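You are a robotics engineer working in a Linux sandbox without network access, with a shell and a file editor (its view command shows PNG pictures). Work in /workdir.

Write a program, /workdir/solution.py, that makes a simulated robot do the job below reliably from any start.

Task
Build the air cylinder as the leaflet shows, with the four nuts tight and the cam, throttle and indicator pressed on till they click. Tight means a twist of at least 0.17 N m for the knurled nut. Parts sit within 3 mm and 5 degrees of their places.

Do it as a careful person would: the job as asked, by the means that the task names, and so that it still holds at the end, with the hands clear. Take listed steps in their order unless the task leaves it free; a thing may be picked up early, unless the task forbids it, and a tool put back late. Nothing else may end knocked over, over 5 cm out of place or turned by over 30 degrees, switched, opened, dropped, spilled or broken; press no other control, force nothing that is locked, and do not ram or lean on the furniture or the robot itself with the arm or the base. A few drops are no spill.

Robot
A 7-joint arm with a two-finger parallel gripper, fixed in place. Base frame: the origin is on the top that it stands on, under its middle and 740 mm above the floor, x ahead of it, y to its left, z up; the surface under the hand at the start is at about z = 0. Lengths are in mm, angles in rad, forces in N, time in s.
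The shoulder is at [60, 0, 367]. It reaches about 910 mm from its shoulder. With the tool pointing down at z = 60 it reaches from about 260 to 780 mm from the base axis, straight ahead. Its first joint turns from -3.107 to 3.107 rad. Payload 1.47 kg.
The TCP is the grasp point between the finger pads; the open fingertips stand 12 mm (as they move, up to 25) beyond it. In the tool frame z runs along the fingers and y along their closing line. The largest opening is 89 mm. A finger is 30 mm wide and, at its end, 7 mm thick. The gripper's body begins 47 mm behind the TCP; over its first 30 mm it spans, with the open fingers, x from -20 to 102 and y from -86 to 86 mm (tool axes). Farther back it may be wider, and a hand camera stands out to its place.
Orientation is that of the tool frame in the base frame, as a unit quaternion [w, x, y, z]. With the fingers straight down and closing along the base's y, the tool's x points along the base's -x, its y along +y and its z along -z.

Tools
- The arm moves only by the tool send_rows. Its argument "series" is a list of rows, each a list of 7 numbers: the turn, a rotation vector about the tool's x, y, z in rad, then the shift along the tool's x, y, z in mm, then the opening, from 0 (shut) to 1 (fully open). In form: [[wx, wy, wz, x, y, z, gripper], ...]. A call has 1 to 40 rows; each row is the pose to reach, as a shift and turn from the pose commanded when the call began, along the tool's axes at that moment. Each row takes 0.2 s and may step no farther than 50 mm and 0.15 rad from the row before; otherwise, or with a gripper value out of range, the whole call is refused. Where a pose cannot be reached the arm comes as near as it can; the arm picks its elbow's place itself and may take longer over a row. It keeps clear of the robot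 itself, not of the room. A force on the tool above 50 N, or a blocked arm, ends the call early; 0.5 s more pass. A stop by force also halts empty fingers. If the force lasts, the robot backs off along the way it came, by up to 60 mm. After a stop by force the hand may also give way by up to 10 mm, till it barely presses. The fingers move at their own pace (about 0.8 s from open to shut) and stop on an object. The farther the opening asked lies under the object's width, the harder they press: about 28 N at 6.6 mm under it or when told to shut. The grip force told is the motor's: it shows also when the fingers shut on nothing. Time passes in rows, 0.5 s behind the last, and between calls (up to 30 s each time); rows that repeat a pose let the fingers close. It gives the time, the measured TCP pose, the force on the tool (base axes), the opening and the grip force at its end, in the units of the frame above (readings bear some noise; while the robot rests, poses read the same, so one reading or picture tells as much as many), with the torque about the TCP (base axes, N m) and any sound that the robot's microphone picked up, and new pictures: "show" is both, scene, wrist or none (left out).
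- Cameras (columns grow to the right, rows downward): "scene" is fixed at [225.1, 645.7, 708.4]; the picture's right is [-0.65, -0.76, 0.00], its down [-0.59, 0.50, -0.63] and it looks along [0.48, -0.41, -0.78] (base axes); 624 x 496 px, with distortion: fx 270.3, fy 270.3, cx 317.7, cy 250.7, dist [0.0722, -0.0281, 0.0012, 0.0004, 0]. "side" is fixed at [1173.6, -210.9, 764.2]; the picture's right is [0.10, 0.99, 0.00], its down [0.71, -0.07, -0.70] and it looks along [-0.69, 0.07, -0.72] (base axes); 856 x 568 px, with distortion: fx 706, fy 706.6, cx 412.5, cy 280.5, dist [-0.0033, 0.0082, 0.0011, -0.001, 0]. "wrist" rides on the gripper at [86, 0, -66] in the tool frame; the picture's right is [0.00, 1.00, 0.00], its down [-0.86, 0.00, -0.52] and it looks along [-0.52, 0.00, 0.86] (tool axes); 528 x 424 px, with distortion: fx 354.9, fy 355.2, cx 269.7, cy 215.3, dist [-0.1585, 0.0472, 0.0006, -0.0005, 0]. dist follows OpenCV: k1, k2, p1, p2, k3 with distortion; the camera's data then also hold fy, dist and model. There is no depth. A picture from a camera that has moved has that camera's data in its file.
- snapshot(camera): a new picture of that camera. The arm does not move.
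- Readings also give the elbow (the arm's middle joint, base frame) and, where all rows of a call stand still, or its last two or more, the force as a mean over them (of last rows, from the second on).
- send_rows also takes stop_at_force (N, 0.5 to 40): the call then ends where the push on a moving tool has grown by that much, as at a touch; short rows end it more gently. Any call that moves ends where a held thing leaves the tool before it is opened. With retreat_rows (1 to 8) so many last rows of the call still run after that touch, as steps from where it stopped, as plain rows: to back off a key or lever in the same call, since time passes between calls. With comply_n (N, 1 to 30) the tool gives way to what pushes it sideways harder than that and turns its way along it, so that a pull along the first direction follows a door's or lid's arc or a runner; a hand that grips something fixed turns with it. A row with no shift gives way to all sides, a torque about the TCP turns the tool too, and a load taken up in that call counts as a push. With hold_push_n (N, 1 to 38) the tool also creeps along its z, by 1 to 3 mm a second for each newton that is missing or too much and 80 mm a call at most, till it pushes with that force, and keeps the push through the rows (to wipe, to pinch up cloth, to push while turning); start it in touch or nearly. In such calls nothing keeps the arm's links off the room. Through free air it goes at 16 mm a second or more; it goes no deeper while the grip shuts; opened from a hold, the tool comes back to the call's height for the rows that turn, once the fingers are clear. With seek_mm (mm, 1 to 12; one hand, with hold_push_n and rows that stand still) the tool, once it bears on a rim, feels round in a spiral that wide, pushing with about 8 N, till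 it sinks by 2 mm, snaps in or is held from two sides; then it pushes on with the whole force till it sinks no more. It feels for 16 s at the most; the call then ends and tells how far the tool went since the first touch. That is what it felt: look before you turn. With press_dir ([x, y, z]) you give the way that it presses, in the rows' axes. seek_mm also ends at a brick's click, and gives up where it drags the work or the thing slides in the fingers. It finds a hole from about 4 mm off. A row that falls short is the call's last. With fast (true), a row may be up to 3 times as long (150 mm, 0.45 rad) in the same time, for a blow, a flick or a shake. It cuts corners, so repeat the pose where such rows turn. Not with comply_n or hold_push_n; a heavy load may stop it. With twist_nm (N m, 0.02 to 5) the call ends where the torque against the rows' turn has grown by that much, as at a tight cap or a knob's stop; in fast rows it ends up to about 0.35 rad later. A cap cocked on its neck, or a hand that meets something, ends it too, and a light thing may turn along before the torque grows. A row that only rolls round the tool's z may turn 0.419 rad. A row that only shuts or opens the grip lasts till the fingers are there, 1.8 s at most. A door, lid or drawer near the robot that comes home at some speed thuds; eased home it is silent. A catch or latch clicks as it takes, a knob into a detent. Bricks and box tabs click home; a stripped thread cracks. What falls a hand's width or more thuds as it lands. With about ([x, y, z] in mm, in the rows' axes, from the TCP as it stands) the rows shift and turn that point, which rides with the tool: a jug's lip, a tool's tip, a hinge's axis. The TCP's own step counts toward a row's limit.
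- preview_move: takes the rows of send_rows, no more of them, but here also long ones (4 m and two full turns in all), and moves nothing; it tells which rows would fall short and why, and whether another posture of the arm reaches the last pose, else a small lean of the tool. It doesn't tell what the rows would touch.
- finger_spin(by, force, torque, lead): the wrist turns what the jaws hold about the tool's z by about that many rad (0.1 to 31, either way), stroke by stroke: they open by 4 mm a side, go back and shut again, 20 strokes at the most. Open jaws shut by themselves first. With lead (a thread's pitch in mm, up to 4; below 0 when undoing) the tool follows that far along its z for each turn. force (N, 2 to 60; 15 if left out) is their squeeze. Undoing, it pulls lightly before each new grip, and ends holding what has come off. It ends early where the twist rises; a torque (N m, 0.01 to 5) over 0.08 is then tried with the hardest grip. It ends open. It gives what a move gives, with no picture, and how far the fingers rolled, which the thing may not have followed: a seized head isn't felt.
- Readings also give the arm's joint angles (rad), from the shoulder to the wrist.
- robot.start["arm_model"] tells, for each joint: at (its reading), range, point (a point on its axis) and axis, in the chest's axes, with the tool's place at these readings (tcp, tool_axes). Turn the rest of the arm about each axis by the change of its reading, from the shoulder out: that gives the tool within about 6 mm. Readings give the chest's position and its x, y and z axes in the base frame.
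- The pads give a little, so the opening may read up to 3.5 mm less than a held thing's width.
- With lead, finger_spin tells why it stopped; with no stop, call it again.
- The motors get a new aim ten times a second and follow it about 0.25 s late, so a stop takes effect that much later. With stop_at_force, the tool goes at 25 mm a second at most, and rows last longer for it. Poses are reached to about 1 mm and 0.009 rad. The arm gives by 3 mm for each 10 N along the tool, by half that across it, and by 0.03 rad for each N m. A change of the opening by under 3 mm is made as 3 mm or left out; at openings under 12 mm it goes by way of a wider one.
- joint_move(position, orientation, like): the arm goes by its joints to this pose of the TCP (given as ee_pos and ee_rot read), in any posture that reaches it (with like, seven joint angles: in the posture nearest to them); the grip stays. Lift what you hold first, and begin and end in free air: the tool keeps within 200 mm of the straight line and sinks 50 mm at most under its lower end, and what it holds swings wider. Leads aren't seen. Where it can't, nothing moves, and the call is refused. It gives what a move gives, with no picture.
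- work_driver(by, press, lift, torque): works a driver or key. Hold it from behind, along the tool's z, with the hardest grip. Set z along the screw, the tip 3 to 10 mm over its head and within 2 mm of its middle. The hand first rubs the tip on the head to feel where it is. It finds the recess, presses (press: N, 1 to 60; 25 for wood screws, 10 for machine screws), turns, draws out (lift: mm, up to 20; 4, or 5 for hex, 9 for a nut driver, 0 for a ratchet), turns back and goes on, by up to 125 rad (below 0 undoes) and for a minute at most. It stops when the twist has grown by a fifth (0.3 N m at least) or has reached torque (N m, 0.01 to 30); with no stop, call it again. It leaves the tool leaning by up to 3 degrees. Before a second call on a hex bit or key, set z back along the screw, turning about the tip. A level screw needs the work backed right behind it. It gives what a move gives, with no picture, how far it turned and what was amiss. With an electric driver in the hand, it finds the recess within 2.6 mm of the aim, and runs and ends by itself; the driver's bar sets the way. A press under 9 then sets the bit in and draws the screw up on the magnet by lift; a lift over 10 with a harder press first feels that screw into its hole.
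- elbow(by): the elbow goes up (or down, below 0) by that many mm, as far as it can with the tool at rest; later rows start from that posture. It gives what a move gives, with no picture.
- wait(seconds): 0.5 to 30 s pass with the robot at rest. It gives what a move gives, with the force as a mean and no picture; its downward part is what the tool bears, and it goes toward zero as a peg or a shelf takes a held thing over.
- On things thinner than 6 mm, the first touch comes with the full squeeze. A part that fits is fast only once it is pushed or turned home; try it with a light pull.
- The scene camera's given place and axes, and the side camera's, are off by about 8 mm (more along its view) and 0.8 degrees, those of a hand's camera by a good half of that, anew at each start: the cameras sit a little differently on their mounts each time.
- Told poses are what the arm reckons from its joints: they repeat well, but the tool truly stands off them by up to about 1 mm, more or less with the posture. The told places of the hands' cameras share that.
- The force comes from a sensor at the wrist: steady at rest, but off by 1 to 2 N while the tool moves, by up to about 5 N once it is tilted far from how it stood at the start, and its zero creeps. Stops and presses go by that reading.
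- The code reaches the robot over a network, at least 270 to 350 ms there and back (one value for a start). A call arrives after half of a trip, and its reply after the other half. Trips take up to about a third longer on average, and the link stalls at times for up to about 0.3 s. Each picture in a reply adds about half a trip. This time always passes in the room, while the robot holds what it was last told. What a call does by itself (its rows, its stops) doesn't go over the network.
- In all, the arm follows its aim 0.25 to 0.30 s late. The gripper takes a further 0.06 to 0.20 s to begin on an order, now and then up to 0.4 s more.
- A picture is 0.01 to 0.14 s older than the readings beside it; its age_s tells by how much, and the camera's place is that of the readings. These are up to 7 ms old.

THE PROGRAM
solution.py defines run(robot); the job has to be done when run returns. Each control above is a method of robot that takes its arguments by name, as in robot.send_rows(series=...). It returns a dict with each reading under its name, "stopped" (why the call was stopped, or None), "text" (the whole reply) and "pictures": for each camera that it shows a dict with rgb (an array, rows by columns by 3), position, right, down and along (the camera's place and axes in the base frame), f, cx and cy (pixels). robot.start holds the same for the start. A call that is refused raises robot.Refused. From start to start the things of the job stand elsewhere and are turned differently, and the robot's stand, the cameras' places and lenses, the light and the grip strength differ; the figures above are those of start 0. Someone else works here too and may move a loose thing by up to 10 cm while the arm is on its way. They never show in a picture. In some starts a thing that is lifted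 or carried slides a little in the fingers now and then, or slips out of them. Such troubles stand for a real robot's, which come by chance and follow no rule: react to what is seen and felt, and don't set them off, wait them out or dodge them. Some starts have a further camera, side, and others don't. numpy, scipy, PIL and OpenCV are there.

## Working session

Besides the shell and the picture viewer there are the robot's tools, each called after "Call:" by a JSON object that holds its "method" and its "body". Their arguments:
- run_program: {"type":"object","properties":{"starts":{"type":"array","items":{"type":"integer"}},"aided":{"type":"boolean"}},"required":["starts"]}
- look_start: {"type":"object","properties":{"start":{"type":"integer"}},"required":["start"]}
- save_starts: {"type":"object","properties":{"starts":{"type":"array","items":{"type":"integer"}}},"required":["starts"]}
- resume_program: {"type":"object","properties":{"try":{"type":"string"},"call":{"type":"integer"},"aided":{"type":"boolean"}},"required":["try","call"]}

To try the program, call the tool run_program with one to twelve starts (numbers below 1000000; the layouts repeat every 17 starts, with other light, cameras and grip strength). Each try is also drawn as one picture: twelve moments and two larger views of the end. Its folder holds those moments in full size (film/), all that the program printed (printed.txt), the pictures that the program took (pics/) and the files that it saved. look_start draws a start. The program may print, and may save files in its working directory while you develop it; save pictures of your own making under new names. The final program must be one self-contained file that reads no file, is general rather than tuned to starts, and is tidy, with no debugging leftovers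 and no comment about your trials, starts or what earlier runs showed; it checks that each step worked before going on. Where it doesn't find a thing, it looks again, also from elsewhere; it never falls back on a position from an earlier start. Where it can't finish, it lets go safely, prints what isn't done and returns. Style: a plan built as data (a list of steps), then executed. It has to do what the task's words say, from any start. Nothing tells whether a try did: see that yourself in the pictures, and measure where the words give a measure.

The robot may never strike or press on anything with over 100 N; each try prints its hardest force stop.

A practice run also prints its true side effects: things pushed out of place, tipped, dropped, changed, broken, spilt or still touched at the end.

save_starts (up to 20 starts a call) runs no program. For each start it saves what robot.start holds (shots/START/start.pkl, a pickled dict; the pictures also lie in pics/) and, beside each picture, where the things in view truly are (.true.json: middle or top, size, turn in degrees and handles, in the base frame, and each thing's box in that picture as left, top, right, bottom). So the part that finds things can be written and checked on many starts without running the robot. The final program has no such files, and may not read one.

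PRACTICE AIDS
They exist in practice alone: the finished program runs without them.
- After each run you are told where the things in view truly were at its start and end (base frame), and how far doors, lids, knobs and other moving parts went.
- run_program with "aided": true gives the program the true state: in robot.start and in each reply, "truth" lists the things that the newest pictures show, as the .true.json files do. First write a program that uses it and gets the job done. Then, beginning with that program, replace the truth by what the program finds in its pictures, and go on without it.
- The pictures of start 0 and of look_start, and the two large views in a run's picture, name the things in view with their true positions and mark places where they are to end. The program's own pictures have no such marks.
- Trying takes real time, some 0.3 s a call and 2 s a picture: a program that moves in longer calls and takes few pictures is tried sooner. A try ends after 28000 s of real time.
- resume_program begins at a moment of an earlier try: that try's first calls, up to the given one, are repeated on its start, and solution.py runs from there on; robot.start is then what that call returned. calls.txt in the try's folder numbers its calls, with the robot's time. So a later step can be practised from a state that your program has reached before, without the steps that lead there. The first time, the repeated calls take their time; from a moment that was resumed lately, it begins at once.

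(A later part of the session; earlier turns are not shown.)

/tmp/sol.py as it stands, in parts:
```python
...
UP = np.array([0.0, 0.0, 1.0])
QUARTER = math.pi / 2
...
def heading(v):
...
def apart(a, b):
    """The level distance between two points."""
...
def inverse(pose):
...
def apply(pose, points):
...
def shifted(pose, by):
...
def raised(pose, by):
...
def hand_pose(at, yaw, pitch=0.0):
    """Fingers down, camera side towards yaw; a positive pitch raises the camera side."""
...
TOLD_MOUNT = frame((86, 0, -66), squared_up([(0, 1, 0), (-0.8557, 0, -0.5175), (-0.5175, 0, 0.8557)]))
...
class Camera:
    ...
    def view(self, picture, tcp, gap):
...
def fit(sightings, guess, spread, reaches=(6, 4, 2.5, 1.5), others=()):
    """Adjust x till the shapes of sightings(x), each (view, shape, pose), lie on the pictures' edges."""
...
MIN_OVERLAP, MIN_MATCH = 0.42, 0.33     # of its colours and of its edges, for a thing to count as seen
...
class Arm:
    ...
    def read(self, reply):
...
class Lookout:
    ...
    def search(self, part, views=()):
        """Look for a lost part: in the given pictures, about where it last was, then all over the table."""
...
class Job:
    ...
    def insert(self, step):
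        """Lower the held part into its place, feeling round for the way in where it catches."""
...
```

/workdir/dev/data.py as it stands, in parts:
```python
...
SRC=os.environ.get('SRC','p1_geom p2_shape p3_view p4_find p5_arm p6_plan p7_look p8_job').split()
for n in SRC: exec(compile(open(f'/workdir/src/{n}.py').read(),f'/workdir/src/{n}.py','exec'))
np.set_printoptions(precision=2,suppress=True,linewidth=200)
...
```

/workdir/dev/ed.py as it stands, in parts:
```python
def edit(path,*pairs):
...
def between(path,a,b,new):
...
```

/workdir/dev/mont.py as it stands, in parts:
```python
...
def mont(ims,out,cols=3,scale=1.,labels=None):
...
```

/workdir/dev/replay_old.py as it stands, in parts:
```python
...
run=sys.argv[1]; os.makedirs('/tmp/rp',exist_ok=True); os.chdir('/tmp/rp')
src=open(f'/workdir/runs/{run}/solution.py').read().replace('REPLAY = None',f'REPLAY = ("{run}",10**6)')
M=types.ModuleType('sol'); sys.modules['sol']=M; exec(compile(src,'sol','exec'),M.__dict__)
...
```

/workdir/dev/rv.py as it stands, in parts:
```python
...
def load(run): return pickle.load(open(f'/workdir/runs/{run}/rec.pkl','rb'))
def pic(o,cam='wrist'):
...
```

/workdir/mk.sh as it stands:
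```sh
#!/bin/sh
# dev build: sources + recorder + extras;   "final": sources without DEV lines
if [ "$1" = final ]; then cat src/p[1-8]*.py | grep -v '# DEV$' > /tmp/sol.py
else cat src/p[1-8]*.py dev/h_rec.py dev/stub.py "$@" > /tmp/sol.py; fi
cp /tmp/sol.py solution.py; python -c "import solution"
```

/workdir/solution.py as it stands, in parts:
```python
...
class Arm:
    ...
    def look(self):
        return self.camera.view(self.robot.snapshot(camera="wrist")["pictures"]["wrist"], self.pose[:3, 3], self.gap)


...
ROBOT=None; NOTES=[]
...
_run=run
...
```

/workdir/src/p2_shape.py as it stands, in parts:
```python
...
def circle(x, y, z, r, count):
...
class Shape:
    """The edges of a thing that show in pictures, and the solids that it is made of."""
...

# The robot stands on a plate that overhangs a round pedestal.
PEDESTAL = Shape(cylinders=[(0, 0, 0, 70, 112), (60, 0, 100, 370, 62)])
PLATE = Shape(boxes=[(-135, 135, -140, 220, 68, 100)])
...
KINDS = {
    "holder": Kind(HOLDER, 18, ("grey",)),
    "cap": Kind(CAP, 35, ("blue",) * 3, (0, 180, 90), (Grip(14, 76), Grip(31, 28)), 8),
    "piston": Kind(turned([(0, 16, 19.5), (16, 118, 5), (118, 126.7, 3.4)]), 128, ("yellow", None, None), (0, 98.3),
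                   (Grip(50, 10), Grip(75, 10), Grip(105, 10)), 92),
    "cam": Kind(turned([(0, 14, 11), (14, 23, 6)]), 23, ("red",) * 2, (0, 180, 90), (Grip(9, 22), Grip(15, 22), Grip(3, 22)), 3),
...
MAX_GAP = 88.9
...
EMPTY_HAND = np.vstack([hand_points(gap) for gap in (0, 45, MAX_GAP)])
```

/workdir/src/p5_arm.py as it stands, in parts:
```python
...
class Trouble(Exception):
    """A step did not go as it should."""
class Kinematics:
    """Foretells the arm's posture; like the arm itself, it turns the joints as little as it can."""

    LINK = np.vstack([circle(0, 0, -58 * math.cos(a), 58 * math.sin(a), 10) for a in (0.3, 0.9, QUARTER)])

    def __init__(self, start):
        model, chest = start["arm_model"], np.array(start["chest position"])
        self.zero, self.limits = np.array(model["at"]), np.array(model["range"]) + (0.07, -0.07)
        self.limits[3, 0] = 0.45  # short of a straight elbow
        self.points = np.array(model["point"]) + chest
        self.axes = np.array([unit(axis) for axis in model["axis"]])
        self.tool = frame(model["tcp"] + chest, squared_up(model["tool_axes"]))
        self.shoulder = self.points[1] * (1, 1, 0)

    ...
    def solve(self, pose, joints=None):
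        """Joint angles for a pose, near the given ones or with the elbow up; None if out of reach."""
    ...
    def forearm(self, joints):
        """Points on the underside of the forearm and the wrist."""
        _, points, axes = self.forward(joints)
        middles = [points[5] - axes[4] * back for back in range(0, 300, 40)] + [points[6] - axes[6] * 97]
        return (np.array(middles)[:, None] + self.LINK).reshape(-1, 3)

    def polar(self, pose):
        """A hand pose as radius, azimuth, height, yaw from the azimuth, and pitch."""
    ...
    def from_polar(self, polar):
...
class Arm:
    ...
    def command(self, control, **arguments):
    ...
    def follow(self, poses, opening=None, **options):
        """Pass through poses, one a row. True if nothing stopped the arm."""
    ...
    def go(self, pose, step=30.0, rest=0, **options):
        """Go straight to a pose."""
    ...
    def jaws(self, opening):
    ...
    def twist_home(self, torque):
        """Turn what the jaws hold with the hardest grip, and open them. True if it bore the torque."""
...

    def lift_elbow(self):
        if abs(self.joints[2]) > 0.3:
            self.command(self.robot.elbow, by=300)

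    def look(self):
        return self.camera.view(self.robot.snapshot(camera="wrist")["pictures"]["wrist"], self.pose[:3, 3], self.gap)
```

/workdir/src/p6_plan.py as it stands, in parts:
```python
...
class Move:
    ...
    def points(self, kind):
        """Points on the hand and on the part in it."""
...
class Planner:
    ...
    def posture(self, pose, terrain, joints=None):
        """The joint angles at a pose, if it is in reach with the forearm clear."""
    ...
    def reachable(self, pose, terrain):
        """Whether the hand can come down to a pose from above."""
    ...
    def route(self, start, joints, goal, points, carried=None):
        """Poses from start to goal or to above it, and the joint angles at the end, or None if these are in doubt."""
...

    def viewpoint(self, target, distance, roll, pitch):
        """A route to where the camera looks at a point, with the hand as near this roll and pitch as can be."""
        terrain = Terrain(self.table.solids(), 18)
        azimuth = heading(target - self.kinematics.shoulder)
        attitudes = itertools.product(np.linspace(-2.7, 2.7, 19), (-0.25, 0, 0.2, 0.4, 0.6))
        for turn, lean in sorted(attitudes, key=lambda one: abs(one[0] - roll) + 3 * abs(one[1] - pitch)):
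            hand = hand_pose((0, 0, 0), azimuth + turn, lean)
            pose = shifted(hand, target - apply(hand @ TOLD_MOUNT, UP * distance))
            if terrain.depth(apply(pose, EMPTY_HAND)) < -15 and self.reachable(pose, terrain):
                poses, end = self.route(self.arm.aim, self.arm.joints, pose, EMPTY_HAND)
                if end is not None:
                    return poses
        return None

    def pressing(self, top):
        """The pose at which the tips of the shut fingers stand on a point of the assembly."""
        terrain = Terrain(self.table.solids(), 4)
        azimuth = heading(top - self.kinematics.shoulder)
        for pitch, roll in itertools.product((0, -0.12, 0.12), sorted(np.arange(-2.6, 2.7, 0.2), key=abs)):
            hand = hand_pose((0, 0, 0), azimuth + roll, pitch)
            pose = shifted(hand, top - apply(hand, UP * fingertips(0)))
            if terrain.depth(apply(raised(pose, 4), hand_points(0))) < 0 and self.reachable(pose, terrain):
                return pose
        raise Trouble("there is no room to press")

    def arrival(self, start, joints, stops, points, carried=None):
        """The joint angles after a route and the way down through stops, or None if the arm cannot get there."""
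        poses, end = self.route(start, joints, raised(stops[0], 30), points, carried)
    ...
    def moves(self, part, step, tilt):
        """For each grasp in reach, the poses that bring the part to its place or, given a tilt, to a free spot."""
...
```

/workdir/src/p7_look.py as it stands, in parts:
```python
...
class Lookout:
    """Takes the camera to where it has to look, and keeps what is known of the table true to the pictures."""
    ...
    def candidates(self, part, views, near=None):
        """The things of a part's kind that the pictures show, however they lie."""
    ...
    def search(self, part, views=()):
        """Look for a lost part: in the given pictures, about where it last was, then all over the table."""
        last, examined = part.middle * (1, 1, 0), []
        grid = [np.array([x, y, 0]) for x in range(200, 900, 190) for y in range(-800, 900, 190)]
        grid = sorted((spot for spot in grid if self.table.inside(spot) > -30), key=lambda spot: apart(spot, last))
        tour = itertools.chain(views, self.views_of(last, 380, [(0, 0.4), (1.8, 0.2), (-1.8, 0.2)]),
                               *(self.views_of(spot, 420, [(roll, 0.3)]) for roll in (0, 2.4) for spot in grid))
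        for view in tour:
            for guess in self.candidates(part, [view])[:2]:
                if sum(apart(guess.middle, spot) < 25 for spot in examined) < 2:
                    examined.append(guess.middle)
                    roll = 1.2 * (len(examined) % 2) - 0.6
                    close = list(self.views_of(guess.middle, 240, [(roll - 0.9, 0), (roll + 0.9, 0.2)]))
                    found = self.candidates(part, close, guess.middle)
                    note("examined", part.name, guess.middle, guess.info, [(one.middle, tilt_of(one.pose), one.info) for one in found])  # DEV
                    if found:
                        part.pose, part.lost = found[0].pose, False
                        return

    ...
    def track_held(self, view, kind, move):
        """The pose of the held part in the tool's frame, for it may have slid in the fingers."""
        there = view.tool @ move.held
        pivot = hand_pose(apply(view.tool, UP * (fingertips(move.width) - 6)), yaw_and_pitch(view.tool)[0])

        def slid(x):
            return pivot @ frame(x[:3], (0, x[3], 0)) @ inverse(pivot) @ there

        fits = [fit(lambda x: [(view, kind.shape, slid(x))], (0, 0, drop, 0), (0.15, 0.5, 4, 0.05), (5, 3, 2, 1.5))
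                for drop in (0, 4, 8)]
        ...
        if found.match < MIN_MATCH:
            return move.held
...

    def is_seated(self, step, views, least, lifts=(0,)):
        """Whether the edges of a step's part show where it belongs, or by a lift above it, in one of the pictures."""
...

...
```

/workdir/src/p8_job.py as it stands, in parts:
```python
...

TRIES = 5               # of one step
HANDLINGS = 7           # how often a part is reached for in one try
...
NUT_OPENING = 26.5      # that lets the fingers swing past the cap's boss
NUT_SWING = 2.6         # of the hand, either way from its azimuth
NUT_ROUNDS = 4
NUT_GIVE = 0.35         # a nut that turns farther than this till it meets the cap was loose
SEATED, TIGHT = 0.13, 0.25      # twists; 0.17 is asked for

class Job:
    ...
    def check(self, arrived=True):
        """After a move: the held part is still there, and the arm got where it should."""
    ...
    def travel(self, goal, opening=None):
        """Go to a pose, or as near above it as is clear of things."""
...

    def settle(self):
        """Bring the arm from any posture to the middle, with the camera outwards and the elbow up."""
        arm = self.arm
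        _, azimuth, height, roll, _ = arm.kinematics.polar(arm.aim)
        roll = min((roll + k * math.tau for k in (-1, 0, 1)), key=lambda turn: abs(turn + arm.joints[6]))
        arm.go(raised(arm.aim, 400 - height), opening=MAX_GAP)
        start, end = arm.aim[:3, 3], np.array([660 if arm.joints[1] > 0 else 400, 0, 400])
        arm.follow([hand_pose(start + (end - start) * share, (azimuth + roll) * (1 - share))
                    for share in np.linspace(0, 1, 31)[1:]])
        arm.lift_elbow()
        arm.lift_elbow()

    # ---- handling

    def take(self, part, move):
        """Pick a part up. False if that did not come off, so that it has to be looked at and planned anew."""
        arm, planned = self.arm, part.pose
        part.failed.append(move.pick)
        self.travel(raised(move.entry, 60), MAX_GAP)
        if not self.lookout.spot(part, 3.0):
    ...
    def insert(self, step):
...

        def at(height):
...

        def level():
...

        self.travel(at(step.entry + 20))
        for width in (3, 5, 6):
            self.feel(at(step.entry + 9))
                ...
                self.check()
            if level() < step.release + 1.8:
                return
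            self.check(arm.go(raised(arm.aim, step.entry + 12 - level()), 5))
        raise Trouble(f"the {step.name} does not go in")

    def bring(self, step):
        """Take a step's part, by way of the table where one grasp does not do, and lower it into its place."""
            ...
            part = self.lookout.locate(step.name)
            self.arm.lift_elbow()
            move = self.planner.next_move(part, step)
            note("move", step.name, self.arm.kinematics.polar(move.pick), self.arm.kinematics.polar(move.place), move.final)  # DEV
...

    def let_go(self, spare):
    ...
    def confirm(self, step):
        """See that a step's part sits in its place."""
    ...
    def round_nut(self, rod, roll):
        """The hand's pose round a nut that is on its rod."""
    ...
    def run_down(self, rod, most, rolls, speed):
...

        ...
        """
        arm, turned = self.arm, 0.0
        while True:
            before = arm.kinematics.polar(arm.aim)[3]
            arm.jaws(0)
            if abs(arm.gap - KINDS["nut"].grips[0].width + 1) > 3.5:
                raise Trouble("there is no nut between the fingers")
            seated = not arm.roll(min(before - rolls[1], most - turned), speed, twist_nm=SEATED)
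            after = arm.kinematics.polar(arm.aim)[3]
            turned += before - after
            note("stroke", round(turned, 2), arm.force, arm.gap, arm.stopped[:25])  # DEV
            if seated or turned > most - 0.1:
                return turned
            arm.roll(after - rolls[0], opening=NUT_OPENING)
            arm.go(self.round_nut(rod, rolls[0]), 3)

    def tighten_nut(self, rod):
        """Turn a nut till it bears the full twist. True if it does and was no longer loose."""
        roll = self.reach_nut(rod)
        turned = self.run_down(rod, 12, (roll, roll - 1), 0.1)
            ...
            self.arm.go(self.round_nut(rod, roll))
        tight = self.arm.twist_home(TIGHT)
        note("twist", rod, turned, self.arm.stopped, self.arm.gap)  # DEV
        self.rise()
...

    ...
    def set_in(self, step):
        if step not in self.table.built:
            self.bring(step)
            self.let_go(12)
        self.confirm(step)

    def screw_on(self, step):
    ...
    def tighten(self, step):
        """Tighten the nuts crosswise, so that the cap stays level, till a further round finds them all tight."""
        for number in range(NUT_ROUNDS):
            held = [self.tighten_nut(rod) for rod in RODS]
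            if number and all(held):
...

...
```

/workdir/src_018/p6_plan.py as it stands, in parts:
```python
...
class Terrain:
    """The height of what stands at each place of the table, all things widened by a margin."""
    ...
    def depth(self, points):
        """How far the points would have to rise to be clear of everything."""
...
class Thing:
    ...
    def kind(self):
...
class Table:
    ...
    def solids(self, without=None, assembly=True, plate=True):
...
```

View /workdir/v/m.png

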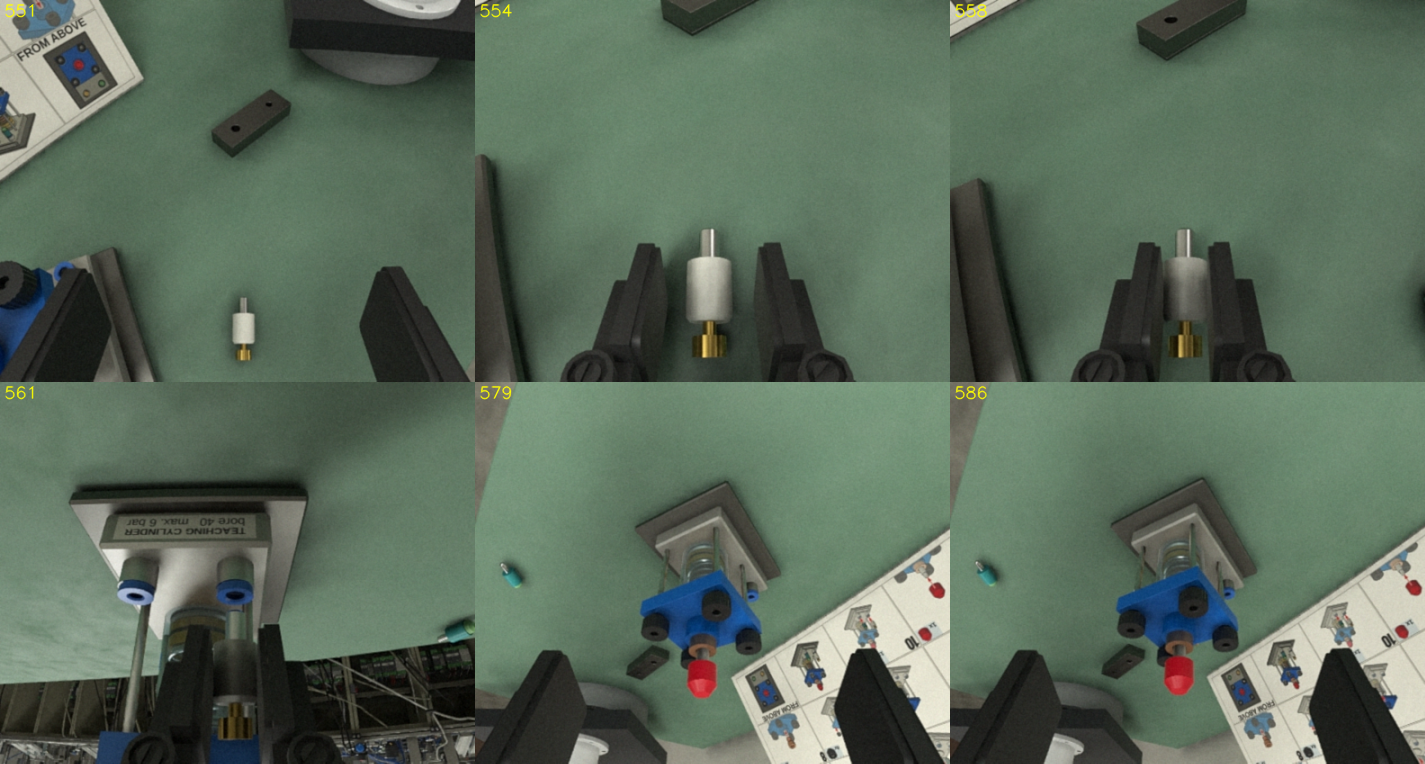

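```bash
cd /workdir; cat > /tmp/j.py <<'EOF'
import sys,glob,os; sys.path.insert(0,'/workdir/dev')
from rv import *
np.set_printoptions(precision=2,suppress=True,linewidth=200)
n=0
for d in sorted(glob.glob('/workdir/runs/0*')):
    if 'joint_move' not in open(d+'/calls.txt').read() or not os.path.exists(d+'/rec.pkl'): continue
    L=load(os.path.basename(d)); last=None
    for k,(nm,kw,o) in enumerate(L):
        if nm=='joint_move':
            if isinstance(o,str): print(d[-12:],k,o[:200])
            else: print(d[-12:],k,'from',np.array(last['joint angles']),'like',np.array(kw.get('like',[])),'got',np.array(o['joint angles']),f"dt {o['t']-last['t']:.1f}",np.round(np.array(o['ee_pos'])-kw['position'],1),o['stopped'])
        if isinstance(o,dict) and 'joint angles' in o: last=o
EOF
python /tmp/j.py | cut -c1-260 | head -50; grep -E "TROUBLE|twist|seek|examined|not taken" runs/020_start1{44,50,52}/notes.txt | cut -c14-190
```

```text
t144/notes.txt:[161 t=362 rt=291 cpu=25] not taken  38.1
t144/notes.txt:[170 t=375 rt=301 cpu=27] examined nut [560.13 -12.53   8.5 ] (np.float64(1.2307515068182375), np.float64(0.9056603773584906), 0.8501822589194938, 1) [(array([560
t144/notes.txt:[201 t=448 rt=352 cpu=29] seek [-27.35  29.63 119.59] [0.  0.2 0.9] stopped in row 5: it sank and bears again, or is held from two sides; the commanded pose is no
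t144/notes.txt:[388 t=911 rt=944 cpu=32] twist (-28, 28) 1.241948747091078  32.8
t144/notes.txt:[395 t=934 rt=969 cpu=32] twist (28, -28) 0.030255918230620793 the twist at the wrist rose to the torque asked for 33.7
t144/notes.txt:[402 t=961 rt=1001 cpu=32] twist (28, 28) 0.17879093299613746 the twist at the wrist rose to the torque asked for 33.7
t144/notes.txt:[411 t=992 rt=1040 cpu=32] twist (-28, -28) 0.7785793629856741 the twist at the wrist rose to the torque asked for 33.7
t144/notes.txt:[418 t=1016 rt=1070 cpu=32] twist (-28, 28) 0.04200301794220751 the twist at the wrist rose to the torque asked for 33.7
t144/notes.txt:[425 t=1039 rt=1095 cpu=32] twist (28, -28) 0.021722120248696353 the twist at the wrist rose to the torque asked for 33.7
t144/notes.txt:[432 t=1063 rt=1125 cpu=32] twist (28, 28) 0.03127509927115302 the twist at the wrist rose to the torque asked for 33.7
t144/notes.txt:[439 t=1085 rt=1152 cpu=33] twist (-28, -28) 0.02146846686783288 the twist at the wrist rose to the torque asked for 32.5
t144/notes.txt:[538 t=1308 rt=1345 cpu=39] seek [ 21.1  -60.93  32.46] [1.8 0.6 1. ] stopped in row 5: it sank and bears again, or is held from two sides; the commanded pose is 
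t150/notes.txt:[86 t=202 rt=188 cpu=34] TROUBLE the sleeve slipped out
t150/notes.txt:[95 t=216 rt=203 cpu=36] examined sleeve [661.47 149.11  10.  ] (np.float64(1.2089034725093015), np.float64(0.8673780487804879), 0.9830508474576272, 1) [(array([6
t150/notes.txt:[187 t=421 rt=360 cpu=41] TROUBLE the nut slipped out
t150/notes.txt:[196 t=436 rt=372 cpu=46] examined nut [446.81 133.53   8.5 ] (np.float64(0.9880992430613961), np.float64(0.6551724137931034), 0.8658536585365854, 1) [(array([445
t150/notes.txt:[426 t=1004 rt=1105 cpu=51] twist (-28, 28) 1.8070938660456217 the twist at the wrist rose to the torque asked for 32.4
t150/notes.txt:[433 t=1029 rt=1137 cpu=51] twist (28, -28) 0.003501785050354478  32.9
t150/notes.txt:[440 t=1054 rt=1164 cpu=51] twist (28, 28) 0.1773164126385467 the twist at the wrist rose to the torque asked for 32.4
t150/notes.txt:[453 t=1091 rt=1211 cpu=51] twist (-28, -28) 1.3235833838294182 the twist at the wrist rose to the torque asked for 33.6
t150/notes.txt:[460 t=1115 rt=1239 cpu=51] twist (-28, 28) 0.17851769863210176 the twist at the wrist rose to the torque asked for 32.4
t150/notes.txt:[467 t=1140 rt=1269 cpu=51] twist (28, -28) 0.011905430458224675  32.4
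t150/notes.txt:[474 t=1166 rt=1296 cpu=52] twist (28, 28) 0.028374039162565978 the twist at the wrist rose to the torque asked for 33.6
t150/notes.txt:[481 t=1188 rt=1321 cpu=52] twist (-28, -28) 0.1796703023350208 the twist at the wrist rose to the torque asked for 32.4
t150/notes.txt:[488 t=1213 rt=1346 cpu=52] twist (-28, 28) 0.0028617369252437186 the twist at the wrist rose to the torque asked for 33.6
t150/notes.txt:[495 t=1235 rt=1370 cpu=52] twist (28, -28) 0.011466127418421124 the twist at the wrist rose to the torque asked for 32.9
t150/notes.txt:[502 t=1259 rt=1400 cpu=52] twist (28, 28) 0.029078238682010316 the twist at the wrist rose to the torque asked for 33.6
t150/notes.txt:[509 t=1282 rt=1427 cpu=52] twist (-28, -28) 0.023307120752956934 the twist at the wrist rose to the torque asked for 33.6
t150/notes.txt:[557 t=1380 rt=1517 cpu=55] seek [  0.24   0.11 154.09] [-0.8  0.2  1. ] stopped in row 5: it sank and bears again, or is held from two sides; the commanded pose 
t150/notes.txt:[581 t=1437 rt=1576 cpu=56] seek [-23.03 -62.89  33.96] [-0.7 -0.2  1.3] stopped in row 5: it sank and bears again, or is held from two sides; the commanded pose 
t150/notes.txt:[610 t=1507 rt=1631 cpu=57] not taken  32.0
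t150/notes.txt:[617 t=1518 rt=1639 cpu=58] examined indicator [336.12 261.93   8.  ] (np.float64(0.956211590957465), np.float64(0.8154552738187931), 0.48151263427734375, 1) [(ar
t152/notes.txt:[185 t=423 rt=381 cpu=22] not taken  38.4
t152/notes.txt:[192 t=434 rt=389 cpu=24] examined nut [323.46 -58.53   8.5 ] (np.float64(1.007552131560671), np.float64(0.8270994032891864), 0.5609054565429688, 1) [(array([323.
t152/notes.txt:[362 t=859 rt=939 cpu=27] twist (-28, 28) 1.3174023696048374  32.9
t152/notes.txt:[369 t=883 rt=966 cpu=27] twist (28, -28) 0.005880428070686783 the twist at the wrist rose to the torque asked for 33.6
t152/notes.txt:[378 t=913 rt=1000 cpu=27] twist (28, 28) 0.43985065716965277 the twist at the wrist rose to the torque asked for 33.6
t152/notes.txt:[387 t=942 rt=1037 cpu=28] twist (-28, -28) 0.7342082563760739 the twist at the wrist rose to the torque asked for 32.4
t152/notes.txt:[394 t=967 rt=1069 cpu=28] twist (-28, 28) 0.03162627370192972 the twist at the wrist rose to the torque asked for 32.9
t152/notes.txt:[401 t=990 rt=1098 cpu=28] twist (28, -28) 0.010529939307565073 the twist at the wrist rose to the torque asked for 33.6
t152/notes.txt:[408 t=1014 rt=1124 cpu=28] twist (28, 28) 0.006711846129222376 the twist at the wrist rose to the torque asked for 32.4
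t152/notes.txt:[415 t=1037 rt=1153 cpu=28] twist (-28, -28) 0.01471660242958972 the twist at the wrist rose to the torque asked for 33.6
t152/notes.txt:[526 t=1302 rt=1404 cpu=39] seek [ 24.37 -59.48  32.89] [-1.9  0.4  2.1] stopped in row 5: it sank and bears again, or is held from two sides; the commanded pose Traceback (most recent call last):
  File "/tmp/j.py", line 6, in <module>
    if 'joint_move' not in open(d+'/calls.txt').read() or not os.path.exists(d+'/rec.pkl'): continue
                           ~~~~^^^^^^^^^^^^^^^^
FileNotFoundError: [Errno 2] No such file or directory: '/workdir/runs/002_start3/calls.txt'
```

```bash
cd /workdir; sed -i "s/if 'joint_move' not in open(d+'\/calls.txt').read() or not os.path.exists(d+'\/rec.pkl'): continue/if not os.path.exists(d+'\/rec.pkl') or not os.path.exists(d+'\/calls.txt') or 'joint_move' not in open(d+'\/calls.txt').read(): continue/" /tmp/j.py; python /tmp/j.py | cut -c1-260 | head -40; python - <<'EOF'
import pickle,numpy as np,cv2,sys
sys.path.insert(0,'/workdir/dev')
from mont import mont
ims=[]
for s in (0,8,12,14):
    st=pickle.load(open(f'/workdir/shots/{s}/start.pkl','rb')); p=st['pictures']['scene']; ims.append(p['rgb']); print(s,p['position'],p['along'])
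mont(ims,'/workdir/v/m.png',2,1,[0,8,12,14])
EOF
```

```text
s/006_start3 2 from [-0.9   0.02 -0.08  1.81  0.    1.31  2.16] like [-0.   -0.37 -0.    2.2  -0.    1.31 -0.  ] got [-0.02 -0.37  0.02  2.2   0.01  1.31 -0.  ] dt 3.4 [-0.6  0.6  0. ] None
s/007_start3 2 from [-0.9   0.02 -0.08  1.81  0.    1.31  2.16] like [-0.   -0.37 -0.    2.2  -0.    1.31 -0.  ] got [-0.02 -0.37  0.02  2.2   0.01  1.31 -0.  ] dt 3.4 [-0.6  0.6  0. ] None
s/008_start3 2 from [-0.9   0.02 -0.08  1.81  0.    1.31  2.16] like [-0.   -0.37 -0.    2.2  -0.    1.31 -0.  ] got [-0.02 -0.37  0.02  2.2   0.01  1.31 -0.  ] dt 3.4 [-0.6  0.6  0. ] None
s/009_start3 2 from [-0.9   0.02 -0.08  1.81  0.    1.31  2.16] like [-0.   -0.37 -0.    2.2  -0.    1.31 -0.  ] got [-0.02 -0.37  0.02  2.2   0.01  1.31 -0.  ] dt 3.4 [-0.6  0.6  0. ] None
s/010_start3 2 from [-0.9   0.02 -0.08  1.81  0.    1.31  2.16] like [-0.   -0.37 -0.    2.2  -0.    1.31 -0.  ] got [-0.02 -0.37  0.02  2.2   0.01  1.31 -0.  ] dt 3.4 [-0.6  0.6  0. ] None
s/011_start1 2 from [ 1.46  0.99 -2.09  2.03  0.82  1.7   2.36] like [ 0.   -0.37  0.    2.2   0.    1.31  0.  ] got [ 0.89  0.65 -1.8   2.03  1.03  1.81  2.3 ] dt 2.1 [  33.  -121.1  -47.3] the arm was blocked (hand on something outside); the commanded pose i
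0 [225.1 645.7 708.4] [ 0.4793 -0.4112 -0.7754]
8 [402.9 643.7 548.7] [ 0.2792 -0.6005 -0.7493]
12 [ 53.1 640.9 552.4] [ 0.2999 -0.8694 -0.3926]
14 [ 53.5 642.6 710. ] [ 0.3312 -0.7124 -0.6187]
```

View /workdir/v/m.png

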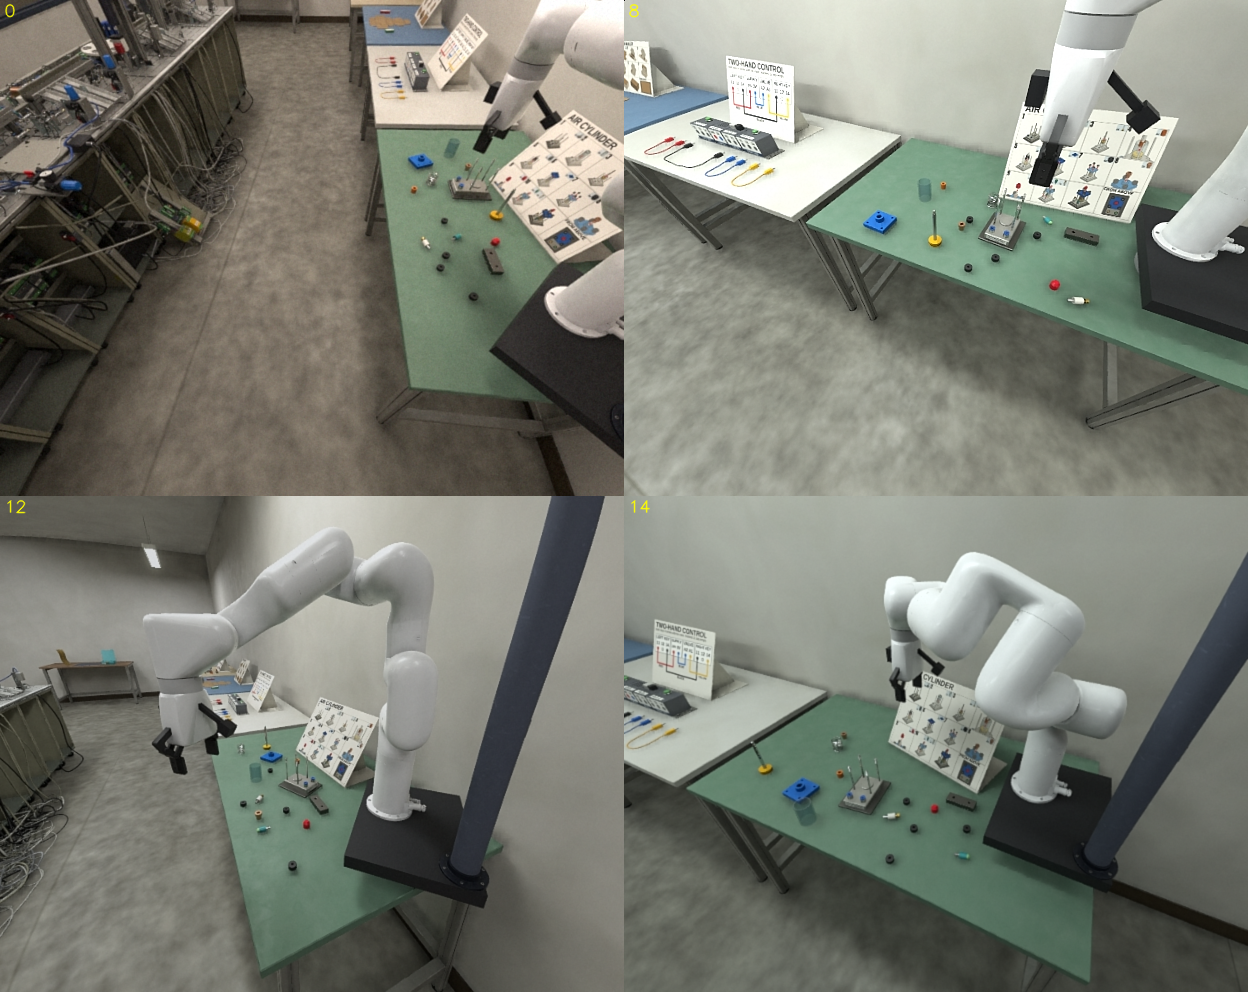

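```bash
cd /workdir; python - <<'EOF'
import pickle,numpy as np,cv2
for s,px in ((12,[(466,372),(450,360),(483,364)]),(14,[(474,366),(460,358),(487,362)])):
    p=pickle.load(open(f'/workdir/shots/{s}/start.pkl','rb'))['pictures']['scene']
    K=np.array([[p['f'],0,p['cx']],[0,p.get('fy',p['f']),p['cy']],[0,0,1]]); 
    for q in px:
        x,y=cv2.undistortPoints(np.array([[q]],float),K,np.array(p.get('dist',[0]*5),float))[0,0]
        r=np.array(p['right'])*x+np.array(p['down'])*y+np.array(p['along']); e=np.array(p['position'])
        print(s,(e+r*(106-e[2])/r[2]).round())
EOF
for s in 144 148 149 150 152; do echo $s; grep -E "\] (held|H|move) |TROUBLE" runs/020_start$s/notes.txt | sed -E 's/ t=.*cpu=[0-9]+//; s/Fit\(x=array\(//; s/match=(0\.[0-9]{2})[0-9]*/\1/' | awk '/move/{n=$3} /held/{print n,$0} /TROUBLE/{print}' | python -c "
import sys,re
for l in sys.stdin:
    m=re.search(r'held \[(.*?)\]',l)
    if not m: print(l.strip()); continue
    x=[float(a) for a in m.group(1).split(',')]
    if abs(x[2])>1.2 or abs(x[3])>0.035 or abs(x[1])>0.6: print(l.strip())
"; done; grep -h -m1 "stroke.*the to" runs/020_start148/notes.txt; python - <<'EOF'
import sys; sys.path.insert(0,'/workdir/dev')
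from rv import *
import collections,re
C=collections.Counter()
for s in (148,149,150):
    for n,kw,o in load(f'020_start{s}'):
        if isinstance(o,dict) and o.get('stopped'): C[re.sub(r'\d+','N',o['stopped'])[:150]]+=1
for k,v in C.items(): print(v,k)
EOF
```

```text
12 [-106.  158.  106.]
12 [-79. 134. 106.]
12 [-143.  122.  106.]
14 [-104.  172.  106.]
14 [-76. 165. 106.]
14 [-129.  149.  106.]
144
nut [338] held [-0.07, -0.21, -0.37,  0.04]), 0.53, count=59) [0.53, 0.1, 0.19]
bush [450] held [-0.02, -0.34, -0.29, -0.05]), 0.58, count=75) [0.59, 0.16, 0.13]
throttle [505] held [ 0.19, -0.02, -0.05,  0.05]), 0.63, count=111) [0.63, 0.54, 0.55]
indicator [534] held [-0.03, -0.03,  2.26, -0.01]), 0.56, count=87) [0.57, 0.34, 0.21]
148
piston [57] held [-0.04, -0.43,  3.41, -0.01]), 0.70, count=48) [0.62, 0.61, 0.71]
[279] TROUBLE the nut is not in its place
cam [515] held [-0.03, -0.28, -0.36, -0.05]), 0.39, count=74) [0.39, 0.2, 0.18]
throttle [553] held [-0.07, -0.27,  2.49,  0.03]), 0.57, count=97) [0.58, 0.58, 0.58]
indicator [580] held [ 0.05,  0.55, -1.25, -0.04]), 0.34, count=101) [0.26, 0.34, 0.21]
149
nut [228] held [-0.03, -0.03, -1.91,  0.01]), 0.70, count=57) [0.7, 0.11, 0.25]
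nut [273] held [-0.05,  0.16,  0.64,  0.04]), 0.57, count=58) [0.58, 0.08, 0.13]
nut [276] held [-0.05, -0.08, -2.09, -0.01]), 0.89, count=55) [0.89, 0.18, 0.29]
[432] TROUBLE the nuts do not stay tight
bush [505] held [-0.07,  0.03, -0.15, -0.04]), 0.79, count=75) [0.8, 0.24, 0.25]
cam [520] held [-0.  ,  0.06, -0.39, -0.04]), 0.41, count=72) [0.41, 0.16, 0.15]
throttle [558] held [-0.02,  0.18,  3.26, -0.04]), 0.42, count=94) [0.42, 0.42, 0.41]
throttle [561] held [-0.  ,  0.17, -0.87,  0.04]), 0.58, count=96) [0.58, 0.3, 0.34]
[575] TROUBLE the arm did not get there: it fell short
[582] TROUBLE the throttle is not in its place
150
piston [54] held [ 0.08, -0.06,  2.81,  0.  ]), 0.79, count=85) [0.77, 0.79, 0.72]
[86] TROUBLE the sleeve slipped out
spring [137] held [-0.09,  0.14, -1.39, -0.04]), 0.46, count=103) [0.47, 0.39, 0.36]
[187] TROUBLE the nut slipped out
throttle [577] held [-0.  , -0.09, -0.35,  0.05]), 0.67, count=111) [0.68, 0.36, 0.26]
indicator [643] held [-0.02, -0.32, -0.2 ,  0.04]), 0.68, count=108) [0.68, 0.45, 0.23]
152
nut [312] held [-0.02, -0.28,  0.09,  0.04]), 0.55, count=57) [0.55, 0.05, 0.19]
indicator [519] held [ 0.07, -0.49,  3.55,  0.06]), 0.47, count=106) [0.47, 0.47, 0.44]
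[290 t=692 rt=803 cpu=25] stroke 3.37 [ 2.2  0.8 -0.6] 21.3 stopped in row 11: the to
77 stopped in row N: the force on the tool changed by as much as was asked; the commanded pose now lies on the row's line, as far along as the tool got
19 stopped in row N: the arm was blocked (forearm on something outside); the commanded pose is now the measured one
1 stopped in row N: the arm was blocked; the commanded pose is now the measured one
52 stopped in row N: the torque grew by the amount asked; the commanded pose is now the measured one
33 the twist at the wrist rose to the torque asked for
3 stopped in row N: it sank and bears again, or is held from two sides; the commanded pose is now the measured one
2 stopped in row N: the held thing left the tool; the commanded pose is now the measured one
```

```bash
cd /workdir; cat > /tmp/e1.py <<'EOF'
from ed import *
edit('src/p2_shape.py',
("""# The robot stands on a plate that overhangs a round pedestal.
PEDESTAL = Shape(cylinders=[(0, 0, 0, 70, 112), (60, 0, 100, 370, 62)])""",
"""# The robot and a post stand on a plate that overhangs a round pedestal.
PEDESTAL = Shape(cylinders=[(0, 0, 0, 70, 112), (60, 0, 100, 370, 62), (-105, 165, 100, 1200, 28)])"""))
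edit('src/p5_arm.py',
("""    LINK = np.vstack([circle(0, 0, -58 * math.cos(a), 58 * math.sin(a), 10) for a in (0.3, 0.9, QUARTER)])
""","""    LINK = np.vstack([circle(0, 0, -58 * math.cos(a), 58 * math.sin(a), 10) for a in (0.3, 0.9, QUARTER)])
    ELBOW = circle(0, 0, 0, 90, 20)
"""),
('''"""Points on the underside of the forearm and the wrist."""''','''"""Points round the elbow and on the underside of the forearm and the wrist."""'''),
("""        return (np.array(middles)[:, None] + self.LINK).reshape(-1, 3)""",
"""        return np.vstack([points[3] + self.ELBOW, *(middle + self.LINK for middle in middles)])"""),
("""    def lift_elbow(self):
        if abs(self.joints[2]) > 0.3:
            self.command(self.robot.elbow, by=300)
""",'''    def lift_elbow(self):
        """Take up the plainest posture for the present pose. The hand needs free air all round."""
        x, y, z, w = Rotation.from_matrix(self.aim[:3, :3]).as_quat().tolist()
        try:
            self.command(self.robot.joint_move, position=self.aim[:3, 3].tolist(), orientation=[w, x, y, z],
                         like=self.kinematics.solve(self.aim).tolist())
        except Trouble:
            note("REFUSED joint_move", self.joints)  # DEV
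            self.command(self.robot.elbow, by=300)
        self.aim = self.pose
'''))
between('src/p6_plan.py',"    def viewpoint(","    def pressing(",'''    def viewpoint(self, target, distance, roll, pitch):
        """A route to where the camera looks at a point, as near this distance, roll and pitch as can be."""
        terrain = Terrain(self.table.solids(), 18)
        azimuth = heading(target - self.kinematics.shoulder)
        options = itertools.product((1, 1.35, 1.7), np.linspace(-2.7, 2.7, 19), (-0.25, 0, 0.2, 0.4, 0.6, 0.85))
        for far, turn, lean in sorted(options, key=lambda one: 7 * one[0] + abs(one[1] - roll) + 3 * abs(one[2] - pitch)):
            hand = hand_pose((0, 0, 0), azimuth + turn, lean)
            pose = shifted(hand, target - apply(hand @ TOLD_MOUNT, UP * distance * far))
            if terrain.depth(apply(pose, EMPTY_HAND)) < -15 and self.reachable(pose, terrain):
                poses, end = self.route(self.arm.aim, self.arm.joints, pose, EMPTY_HAND)
                if end is not None:
                    return poses
        return None

    def utmost_roll(self, wanted):
        """How near to a roll the hand can turn on the spot, before a joint's end or the room stops the arm."""
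        terrain, joints = Terrain(self.table.fixtures, 15), self.arm.joints
        radius, azimuth, height, reached, pitch = self.kinematics.polar(self.arm.aim)
        for roll in np.linspace(reached, wanted, 25)[1:]:
            pose = self.kinematics.from_polar((radius, azimuth, height, roll, pitch))
            joints = self.posture(pose, terrain, joints)
            if joints is None or terrain.depth(apply(pose, EMPTY_HAND)) > 0:
                break
            reached = roll
        return reached

''')
edit('src/p7_look.py',
("found = self.candidates(part, close, guess.middle)","found = self.candidates(part, close or [view], guess.middle)"))
between('src/p7_look.py',"        fits = [fit(lambda x: [(view, kind.shape, slid(x))]","    def is_seated(",'''        def fitted(drop, spread):
            return fit(lambda x: [(view, kind.shape, slid(x))], (0, 0, drop, 0), spread, (5, 3, 2, 1.5))

        still = fitted(0, (0.4, 0.5, 0.4, 0.015))
        moved = max((fitted(drop, (0.15, 0.5, 4, 0.05)) for drop in (0, 4, 8)), key=lambda one: one.match - 0.015 * abs(one.x[2]))
        note("held", still, moved)  # DEV
        if moved.match > max(still.match + 0.15, MIN_MATCH):
            return inverse(view.tool) @ slid(moved.x)
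        return inverse(view.tool) @ slid(still.x * (0, still.match > MIN_MATCH, 0, 0))

''')
between('src/p8_job.py',"    def settle(self):","    # ---- handling",'''    def settle(self):
        """Bring the arm from any posture to the middle of the table, with the camera outwards and the elbow up."""
        arm = self.arm
        _, azimuth, height, roll, _ = arm.kinematics.polar(arm.aim)
        roll = min((roll + k * math.tau for k in (-1, 0, 1)), key=lambda turn: abs(turn + arm.joints[6]))
        arm.go(raised(arm.aim, HOME[2] - height), opening=MAX_GAP)
        start = arm.aim[:3, 3]
        arm.follow([hand_pose(start + (HOME - start) * share, (azimuth + roll) * (1 - share))
                    for share in np.linspace(0, 1, 31)[1:]])
        arm.lift_elbow()

    def straighten(self):
        """Bring the elbow back up where it has drifted aside, as it does in the course of many moves."""
        plain = self.arm.kinematics.solve(self.arm.aim)
        if plain is None or np.abs(plain - self.arm.joints).max() > 0.7:
            self.travel(hand_pose(HOME, 0))
            self.arm.lift_elbow()

''')
edit('src/p8_job.py',
("TRIES = 5 ","HOME = np.array([580, 0, 400])  # a place in free air\nTRIES = 5 "),
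("""            self.arm.lift_elbow()
            move = self""","""            self.straighten()
            move = self"""),
("""            if level() < step.release + 1.8:
                return
""","""            if level() < step.release + 1.8 and astray() < width + 1.5:
                return
"""),
("""        self.travel(at(step.entry + 20))
""","""        def astray():
            return apart((arm.pose @ self.move.held)[:3, 3], apply(table.base, (*step.at, 0)))

        self.travel(at(step.entry + 20))
"""),
("""        tight = self.arm.twist_home(TIGHT)
""","""        tight = any(self.arm.twist_home(torque) for torque in TIGHT)
"""),
("SEATED, TIGHT = 0.13, 0.25      # twists; 0.17 is asked for",
 "SEATED = 0.13           # the twist at which a nut has met the cap\nTIGHT = (0.25, 0.21)    # the twist aimed at, and the one that does where the pads slip first; 0.17 is asked for"),
("""            self.bring(step)
            self.let_go(12)
        touch =""","""            self.bring(step)
            self.let_go(12)
        self.confirm(step)
        touch ="""),
("""        for number in range(NUT_ROUNDS):
""","""        self.straighten()
        for number in range(NUT_ROUNDS):
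"""))
between('src/p8_job.py',"        arm, turned = self.arm, 0.0","    def tighten_nut(",'''        arm, turned = self.arm, 0.0
        for _ in range(NUT_STROKES):
            before = arm.kinematics.polar(arm.aim)[3]
            arm.jaws(0)
            if abs(arm.gap - KINDS["nut"].grips[0].width + 1) > 3.5:
                raise Trouble("there is no nut between the fingers")
            free = arm.roll(min(before - self.planner.utmost_roll(rolls[1]), most - turned), speed, twist_nm=SEATED)
            after = arm.kinematics.polar(arm.aim)[3]
            turned += before - after
            note("stroke", round(turned, 2), arm.force, arm.gap, arm.joints, arm.stopped[:40])  # DEV
            if "torque grew" in arm.stopped or turned > most - 0.1:
                return turned
            back = self.planner.utmost_roll(rolls[0])
            self.check(free and arm.roll(after - back, opening=NUT_OPENING))
            arm.go(self.round_nut(rod, back), 3)
        raise Trouble("the nut does not come down")

''')
edit('src/p8_job.py',("NUT_ROUNDS = 4\n","NUT_STROKES, NUT_ROUNDS = 40, 4\n"))
EOF
PYTHONPATH=dev python /tmp/e1.py; ./mk.sh
cat > dev/t22.py <<'EOF'
# replay in-hand fits of recorded runs with the new rule
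exec(open('/workdir/dev/data.py').read())
import re
NOTE=[]
def note(*a): NOTE.append(a)
for run in sys.argv[1:]:
    run=glob.glob(f'/workdir/runs/{run}*')[0].split('/')[-1]; txt=open(f'/workdir/runs/{run}/notes.txt').read()
    x=[float(a) for a in re.search(r'calib \d Fit\(x=array\(\[(.*?)\]',txt).group(1).split(',')]
    print(run,x)
EOF
python dev/t22.py 020_start149; cat dev/t13.py | head -40; ls cache | head -50
```

```text
020_start149 [2.45, -1.31, 8.57, -0.0, 0.01, 0.01, -5.13, 9.38, 0.0]
import os; os.environ['SRC']='p1_geom p2_shape p3_view p4_find'
exec(open('/workdir/dev/t4.py').read().split("if __name__")[0])
ims=[]
for a in sys.argv[1:]:
    r,k,name=a.split(':'); v=next(v for v in views('018_start'+r) if v.k==int(k)); tip=apply(v.tool,UP*15)
    t=min([t for t in v.truth if tname(t)==name],key=lambda t:apart(t['centre'],tip)); print(a,t)
    P,m=refine(KINDS[name],tpose(t),[v],2); ims.append(draw(v,[(KINDS[name].shape,P)]))
mont(ims,'v/m.png',3,1)
016_start0_mount.pkl
016_start0_s.pkl
016_start3_mount.pkl
016_start3_s.pkl
018_start102_mount.pkl
018_start102_outline.pkl
018_start102_s.pkl
018_start104_mount.pkl
018_start104_outline.pkl
018_start104_s.pkl
018_start105_mount.pkl
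018_start105_outline.pkl
018_start105_s.pkl
018_start106_cases.pkl
018_start106_mount.pkl
018_start106_outline.pkl
018_start106_s.pkl
018_start107_cases.pkl
018_start107_mount.pkl
018_start107_outline.pkl
018_start107_s.pkl
018_start108_cases.pkl
018_start108_mount.pkl
018_start108_outline.pkl
018_start108_s.pkl
018_start109_cases.pkl
018_start109_mount.pkl
018_start109_outline.pkl
018_start109_s.pkl
018_start110_cases.pkl
018_start110_mount.pkl
018_start110_outline.pkl
018_start110_s.pkl
018_start111_cases.pkl
018_start111_mount.pkl
018_start111_outline.pkl
018_start111_s.pkl
018_start112_cases.pkl
018_start112_mount.pkl
018_start112_outline.pkl
018_start112_s.pkl
018_start113_cases.pkl
018_start113_mount.pkl
018_start113_outline.pkl
018_start113_s.pkl
018_start114_cases.pkl
018_start114_mount.pkl
018_start114_outline.pkl
018_start114_s.pkl
020_start136_s.pkl
```

```bash
cd /workdir; ls runs/020_start149 runs/020* -d; ls runs/020_start149 | head -20; du -sh runs; df -h /workdir | tail -1
```

```text
runs/020_start136
runs/020_start144
runs/020_start148
runs/020_start149
runs/020_start149
runs/020_start150
runs/020_start152
calls.txt
film
film.png
notes.txt
pics
printed.txt
rec.pkl
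solution.py
2.5G	runs
/dev/vda        252G  4.6G   77G   6% /
```

```bash
cd /workdir; cat > dev/replay.py <<'EOF'
"""Replay a recorded run with the program that made it; hooks may be set on the module before go()."""
import sys,glob,os,types,textwrap,re,time
sys.path.insert(0,'/workdir/dev')
from rv import load,pic,mont
import numpy as np
class End(BaseException): pass
class Fake:
    class Refused(Exception): pass
    def __init__(s,L,upto=None): s.L=L; s.start=L[0][2]; s.n=0; s.t=0; s.t0=time.time(); s.c0=0; s.upto=upto or len(L)-1; s.log=L
    def __getattr__(s,name):
        def call(**kw):
            if s.n>=s.upto: raise End()
            s.n+=1; was,kw0,o=s.L[s.n]; assert was==name,(s.n,was,name)
            if isinstance(o,str): raise s.Refused(o)
            if o.get('pictures'): o=dict(o,pictures={c:pic(o,c) for c in o['pictures']})
            if name=='snapshot': s.truth=o.get('truth')
            s.t=o.get('t',s.t); return o
        return call
def module(run):
    run=glob.glob(f'/workdir/runs/{run}*')[0].split('/')[-1]
    m=types.ModuleType('sol'); sys.modules['sol']=m; exec(compile(open(f'/workdir/runs/{run}/solution.py').read(),'sol','exec'),m.__dict__); m.RUN=run
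    return m
def method(m,file,name):
    s=open('/workdir/src/'+file).read(); i=s.index(f'    def {name}('); j=re.search(r'\n(    def |    # -|\S)',s[i+10:]); d={}
    exec(textwrap.dedent(s[i:i+10+j.start()] if j else s[i:]),m.__dict__,d); return d[name]
def go(m,upto=None):
    m.ROBOT=Fake(load(m.RUN),upto)
    try: m._run(m.ROBOT)
    except End: pass
EOF
cat > dev/t22.py <<'EOF'
exec(open('/workdir/dev/replay.py').read())
for run in sys.argv[1:]:
    m=module(run); new=method(m,'p7_look.py','track_held'); old=m.Lookout.track_held
    def hook(self,view,kind,move):
        name=next(n for n,k in m.KINDS.items() if k is kind); got=[]; keep=m.note; m.note=lambda *a:got.append(a)
        h=new(self,view,kind,move); m.note=keep; _,a,b=got[0]
        if b.match>a.match+0.06 or a.match<0.35: print(run[-3:],m.ROBOT.n,name,'still',a.x,round(a.match,2),'moved',b.x,round(b.match,2),flush=True)
        return old(self,view,kind,move)
    m.Lookout.track_held=hook; go(m)
EOF
(python dev/t22.py 020_start144 020_start148 020_start149 > /tmp/a.txt 2>&1 &); python dev/t22.py 020_start150 020_start152; sleep 45; cat /tmp/a.txt
```

```text
[86 t=202 rt=31 cpu=31] TROUBLE the sleeve slipped out
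[187 t=421 rt=36 cpu=36] TROUBLE the nut slipped out
The air cylinder is built.
152 481 throttle still [-0.16 -0.08  0.1   0.  ] 0.46 moved [ 0.09  0.05  1.07 -0.01] 0.58
152 519 indicator still [-0.6  -0.71  0.26 -0.01] 0.37 moved [ 0.07 -0.49  3.55  0.06] 0.47
The air cylinder is built.
The air cylinder is built.
148 57 piston still [ 0.05 -0.44  0.04 -0.01] 0.57 moved [-0.04 -0.43  3.41 -0.01] 0.71
[279 t=670 rt=20 cpu=52] TROUBLE the nut is not in its place
148 518 cam still [-0.02  0.07 -0.04  0.01] 0.31 moved [-0.    0.07 -0.05  0.02] 0.31
148 553 throttle still [-0.44 -0.26  0.55 -0.  ] 0.47 moved [-0.07 -0.27  2.49  0.03] 0.58
148 580 indicator still [ 0.17 -0.01  0.02  0.  ] 0.3 moved [ 0.05  0.55 -1.25 -0.04] 0.34
The air cylinder is built.
149 37 barrel still [-0.47  0.1   0.29  0.01] 0.34 moved [-0.07  0.16  0.19  0.02] 0.28
149 273 nut still [0.11 0.15 0.4  0.  ] 0.47 moved [-0.05  0.16  0.64  0.04] 0.58
[432 t=1133 rt=22 cpu=83] TROUBLE the nuts do not stay tight
149 505 bush still [-0.25  0.02  0.1  -0.02] 0.7 moved [-0.07  0.03 -0.15 -0.04] 0.8
149 561 throttle still [ 0.    0.13 -0.21  0.01] 0.52 moved [-0.    0.17 -0.87  0.04] 0.58
[575 t=1525 rt=26 cpu=87] TROUBLE the arm did not get there: it fell short
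[582 t=1548 rt=27 cpu=87] TROUBLE the throttle is not in its place
The air cylinder is built.
```

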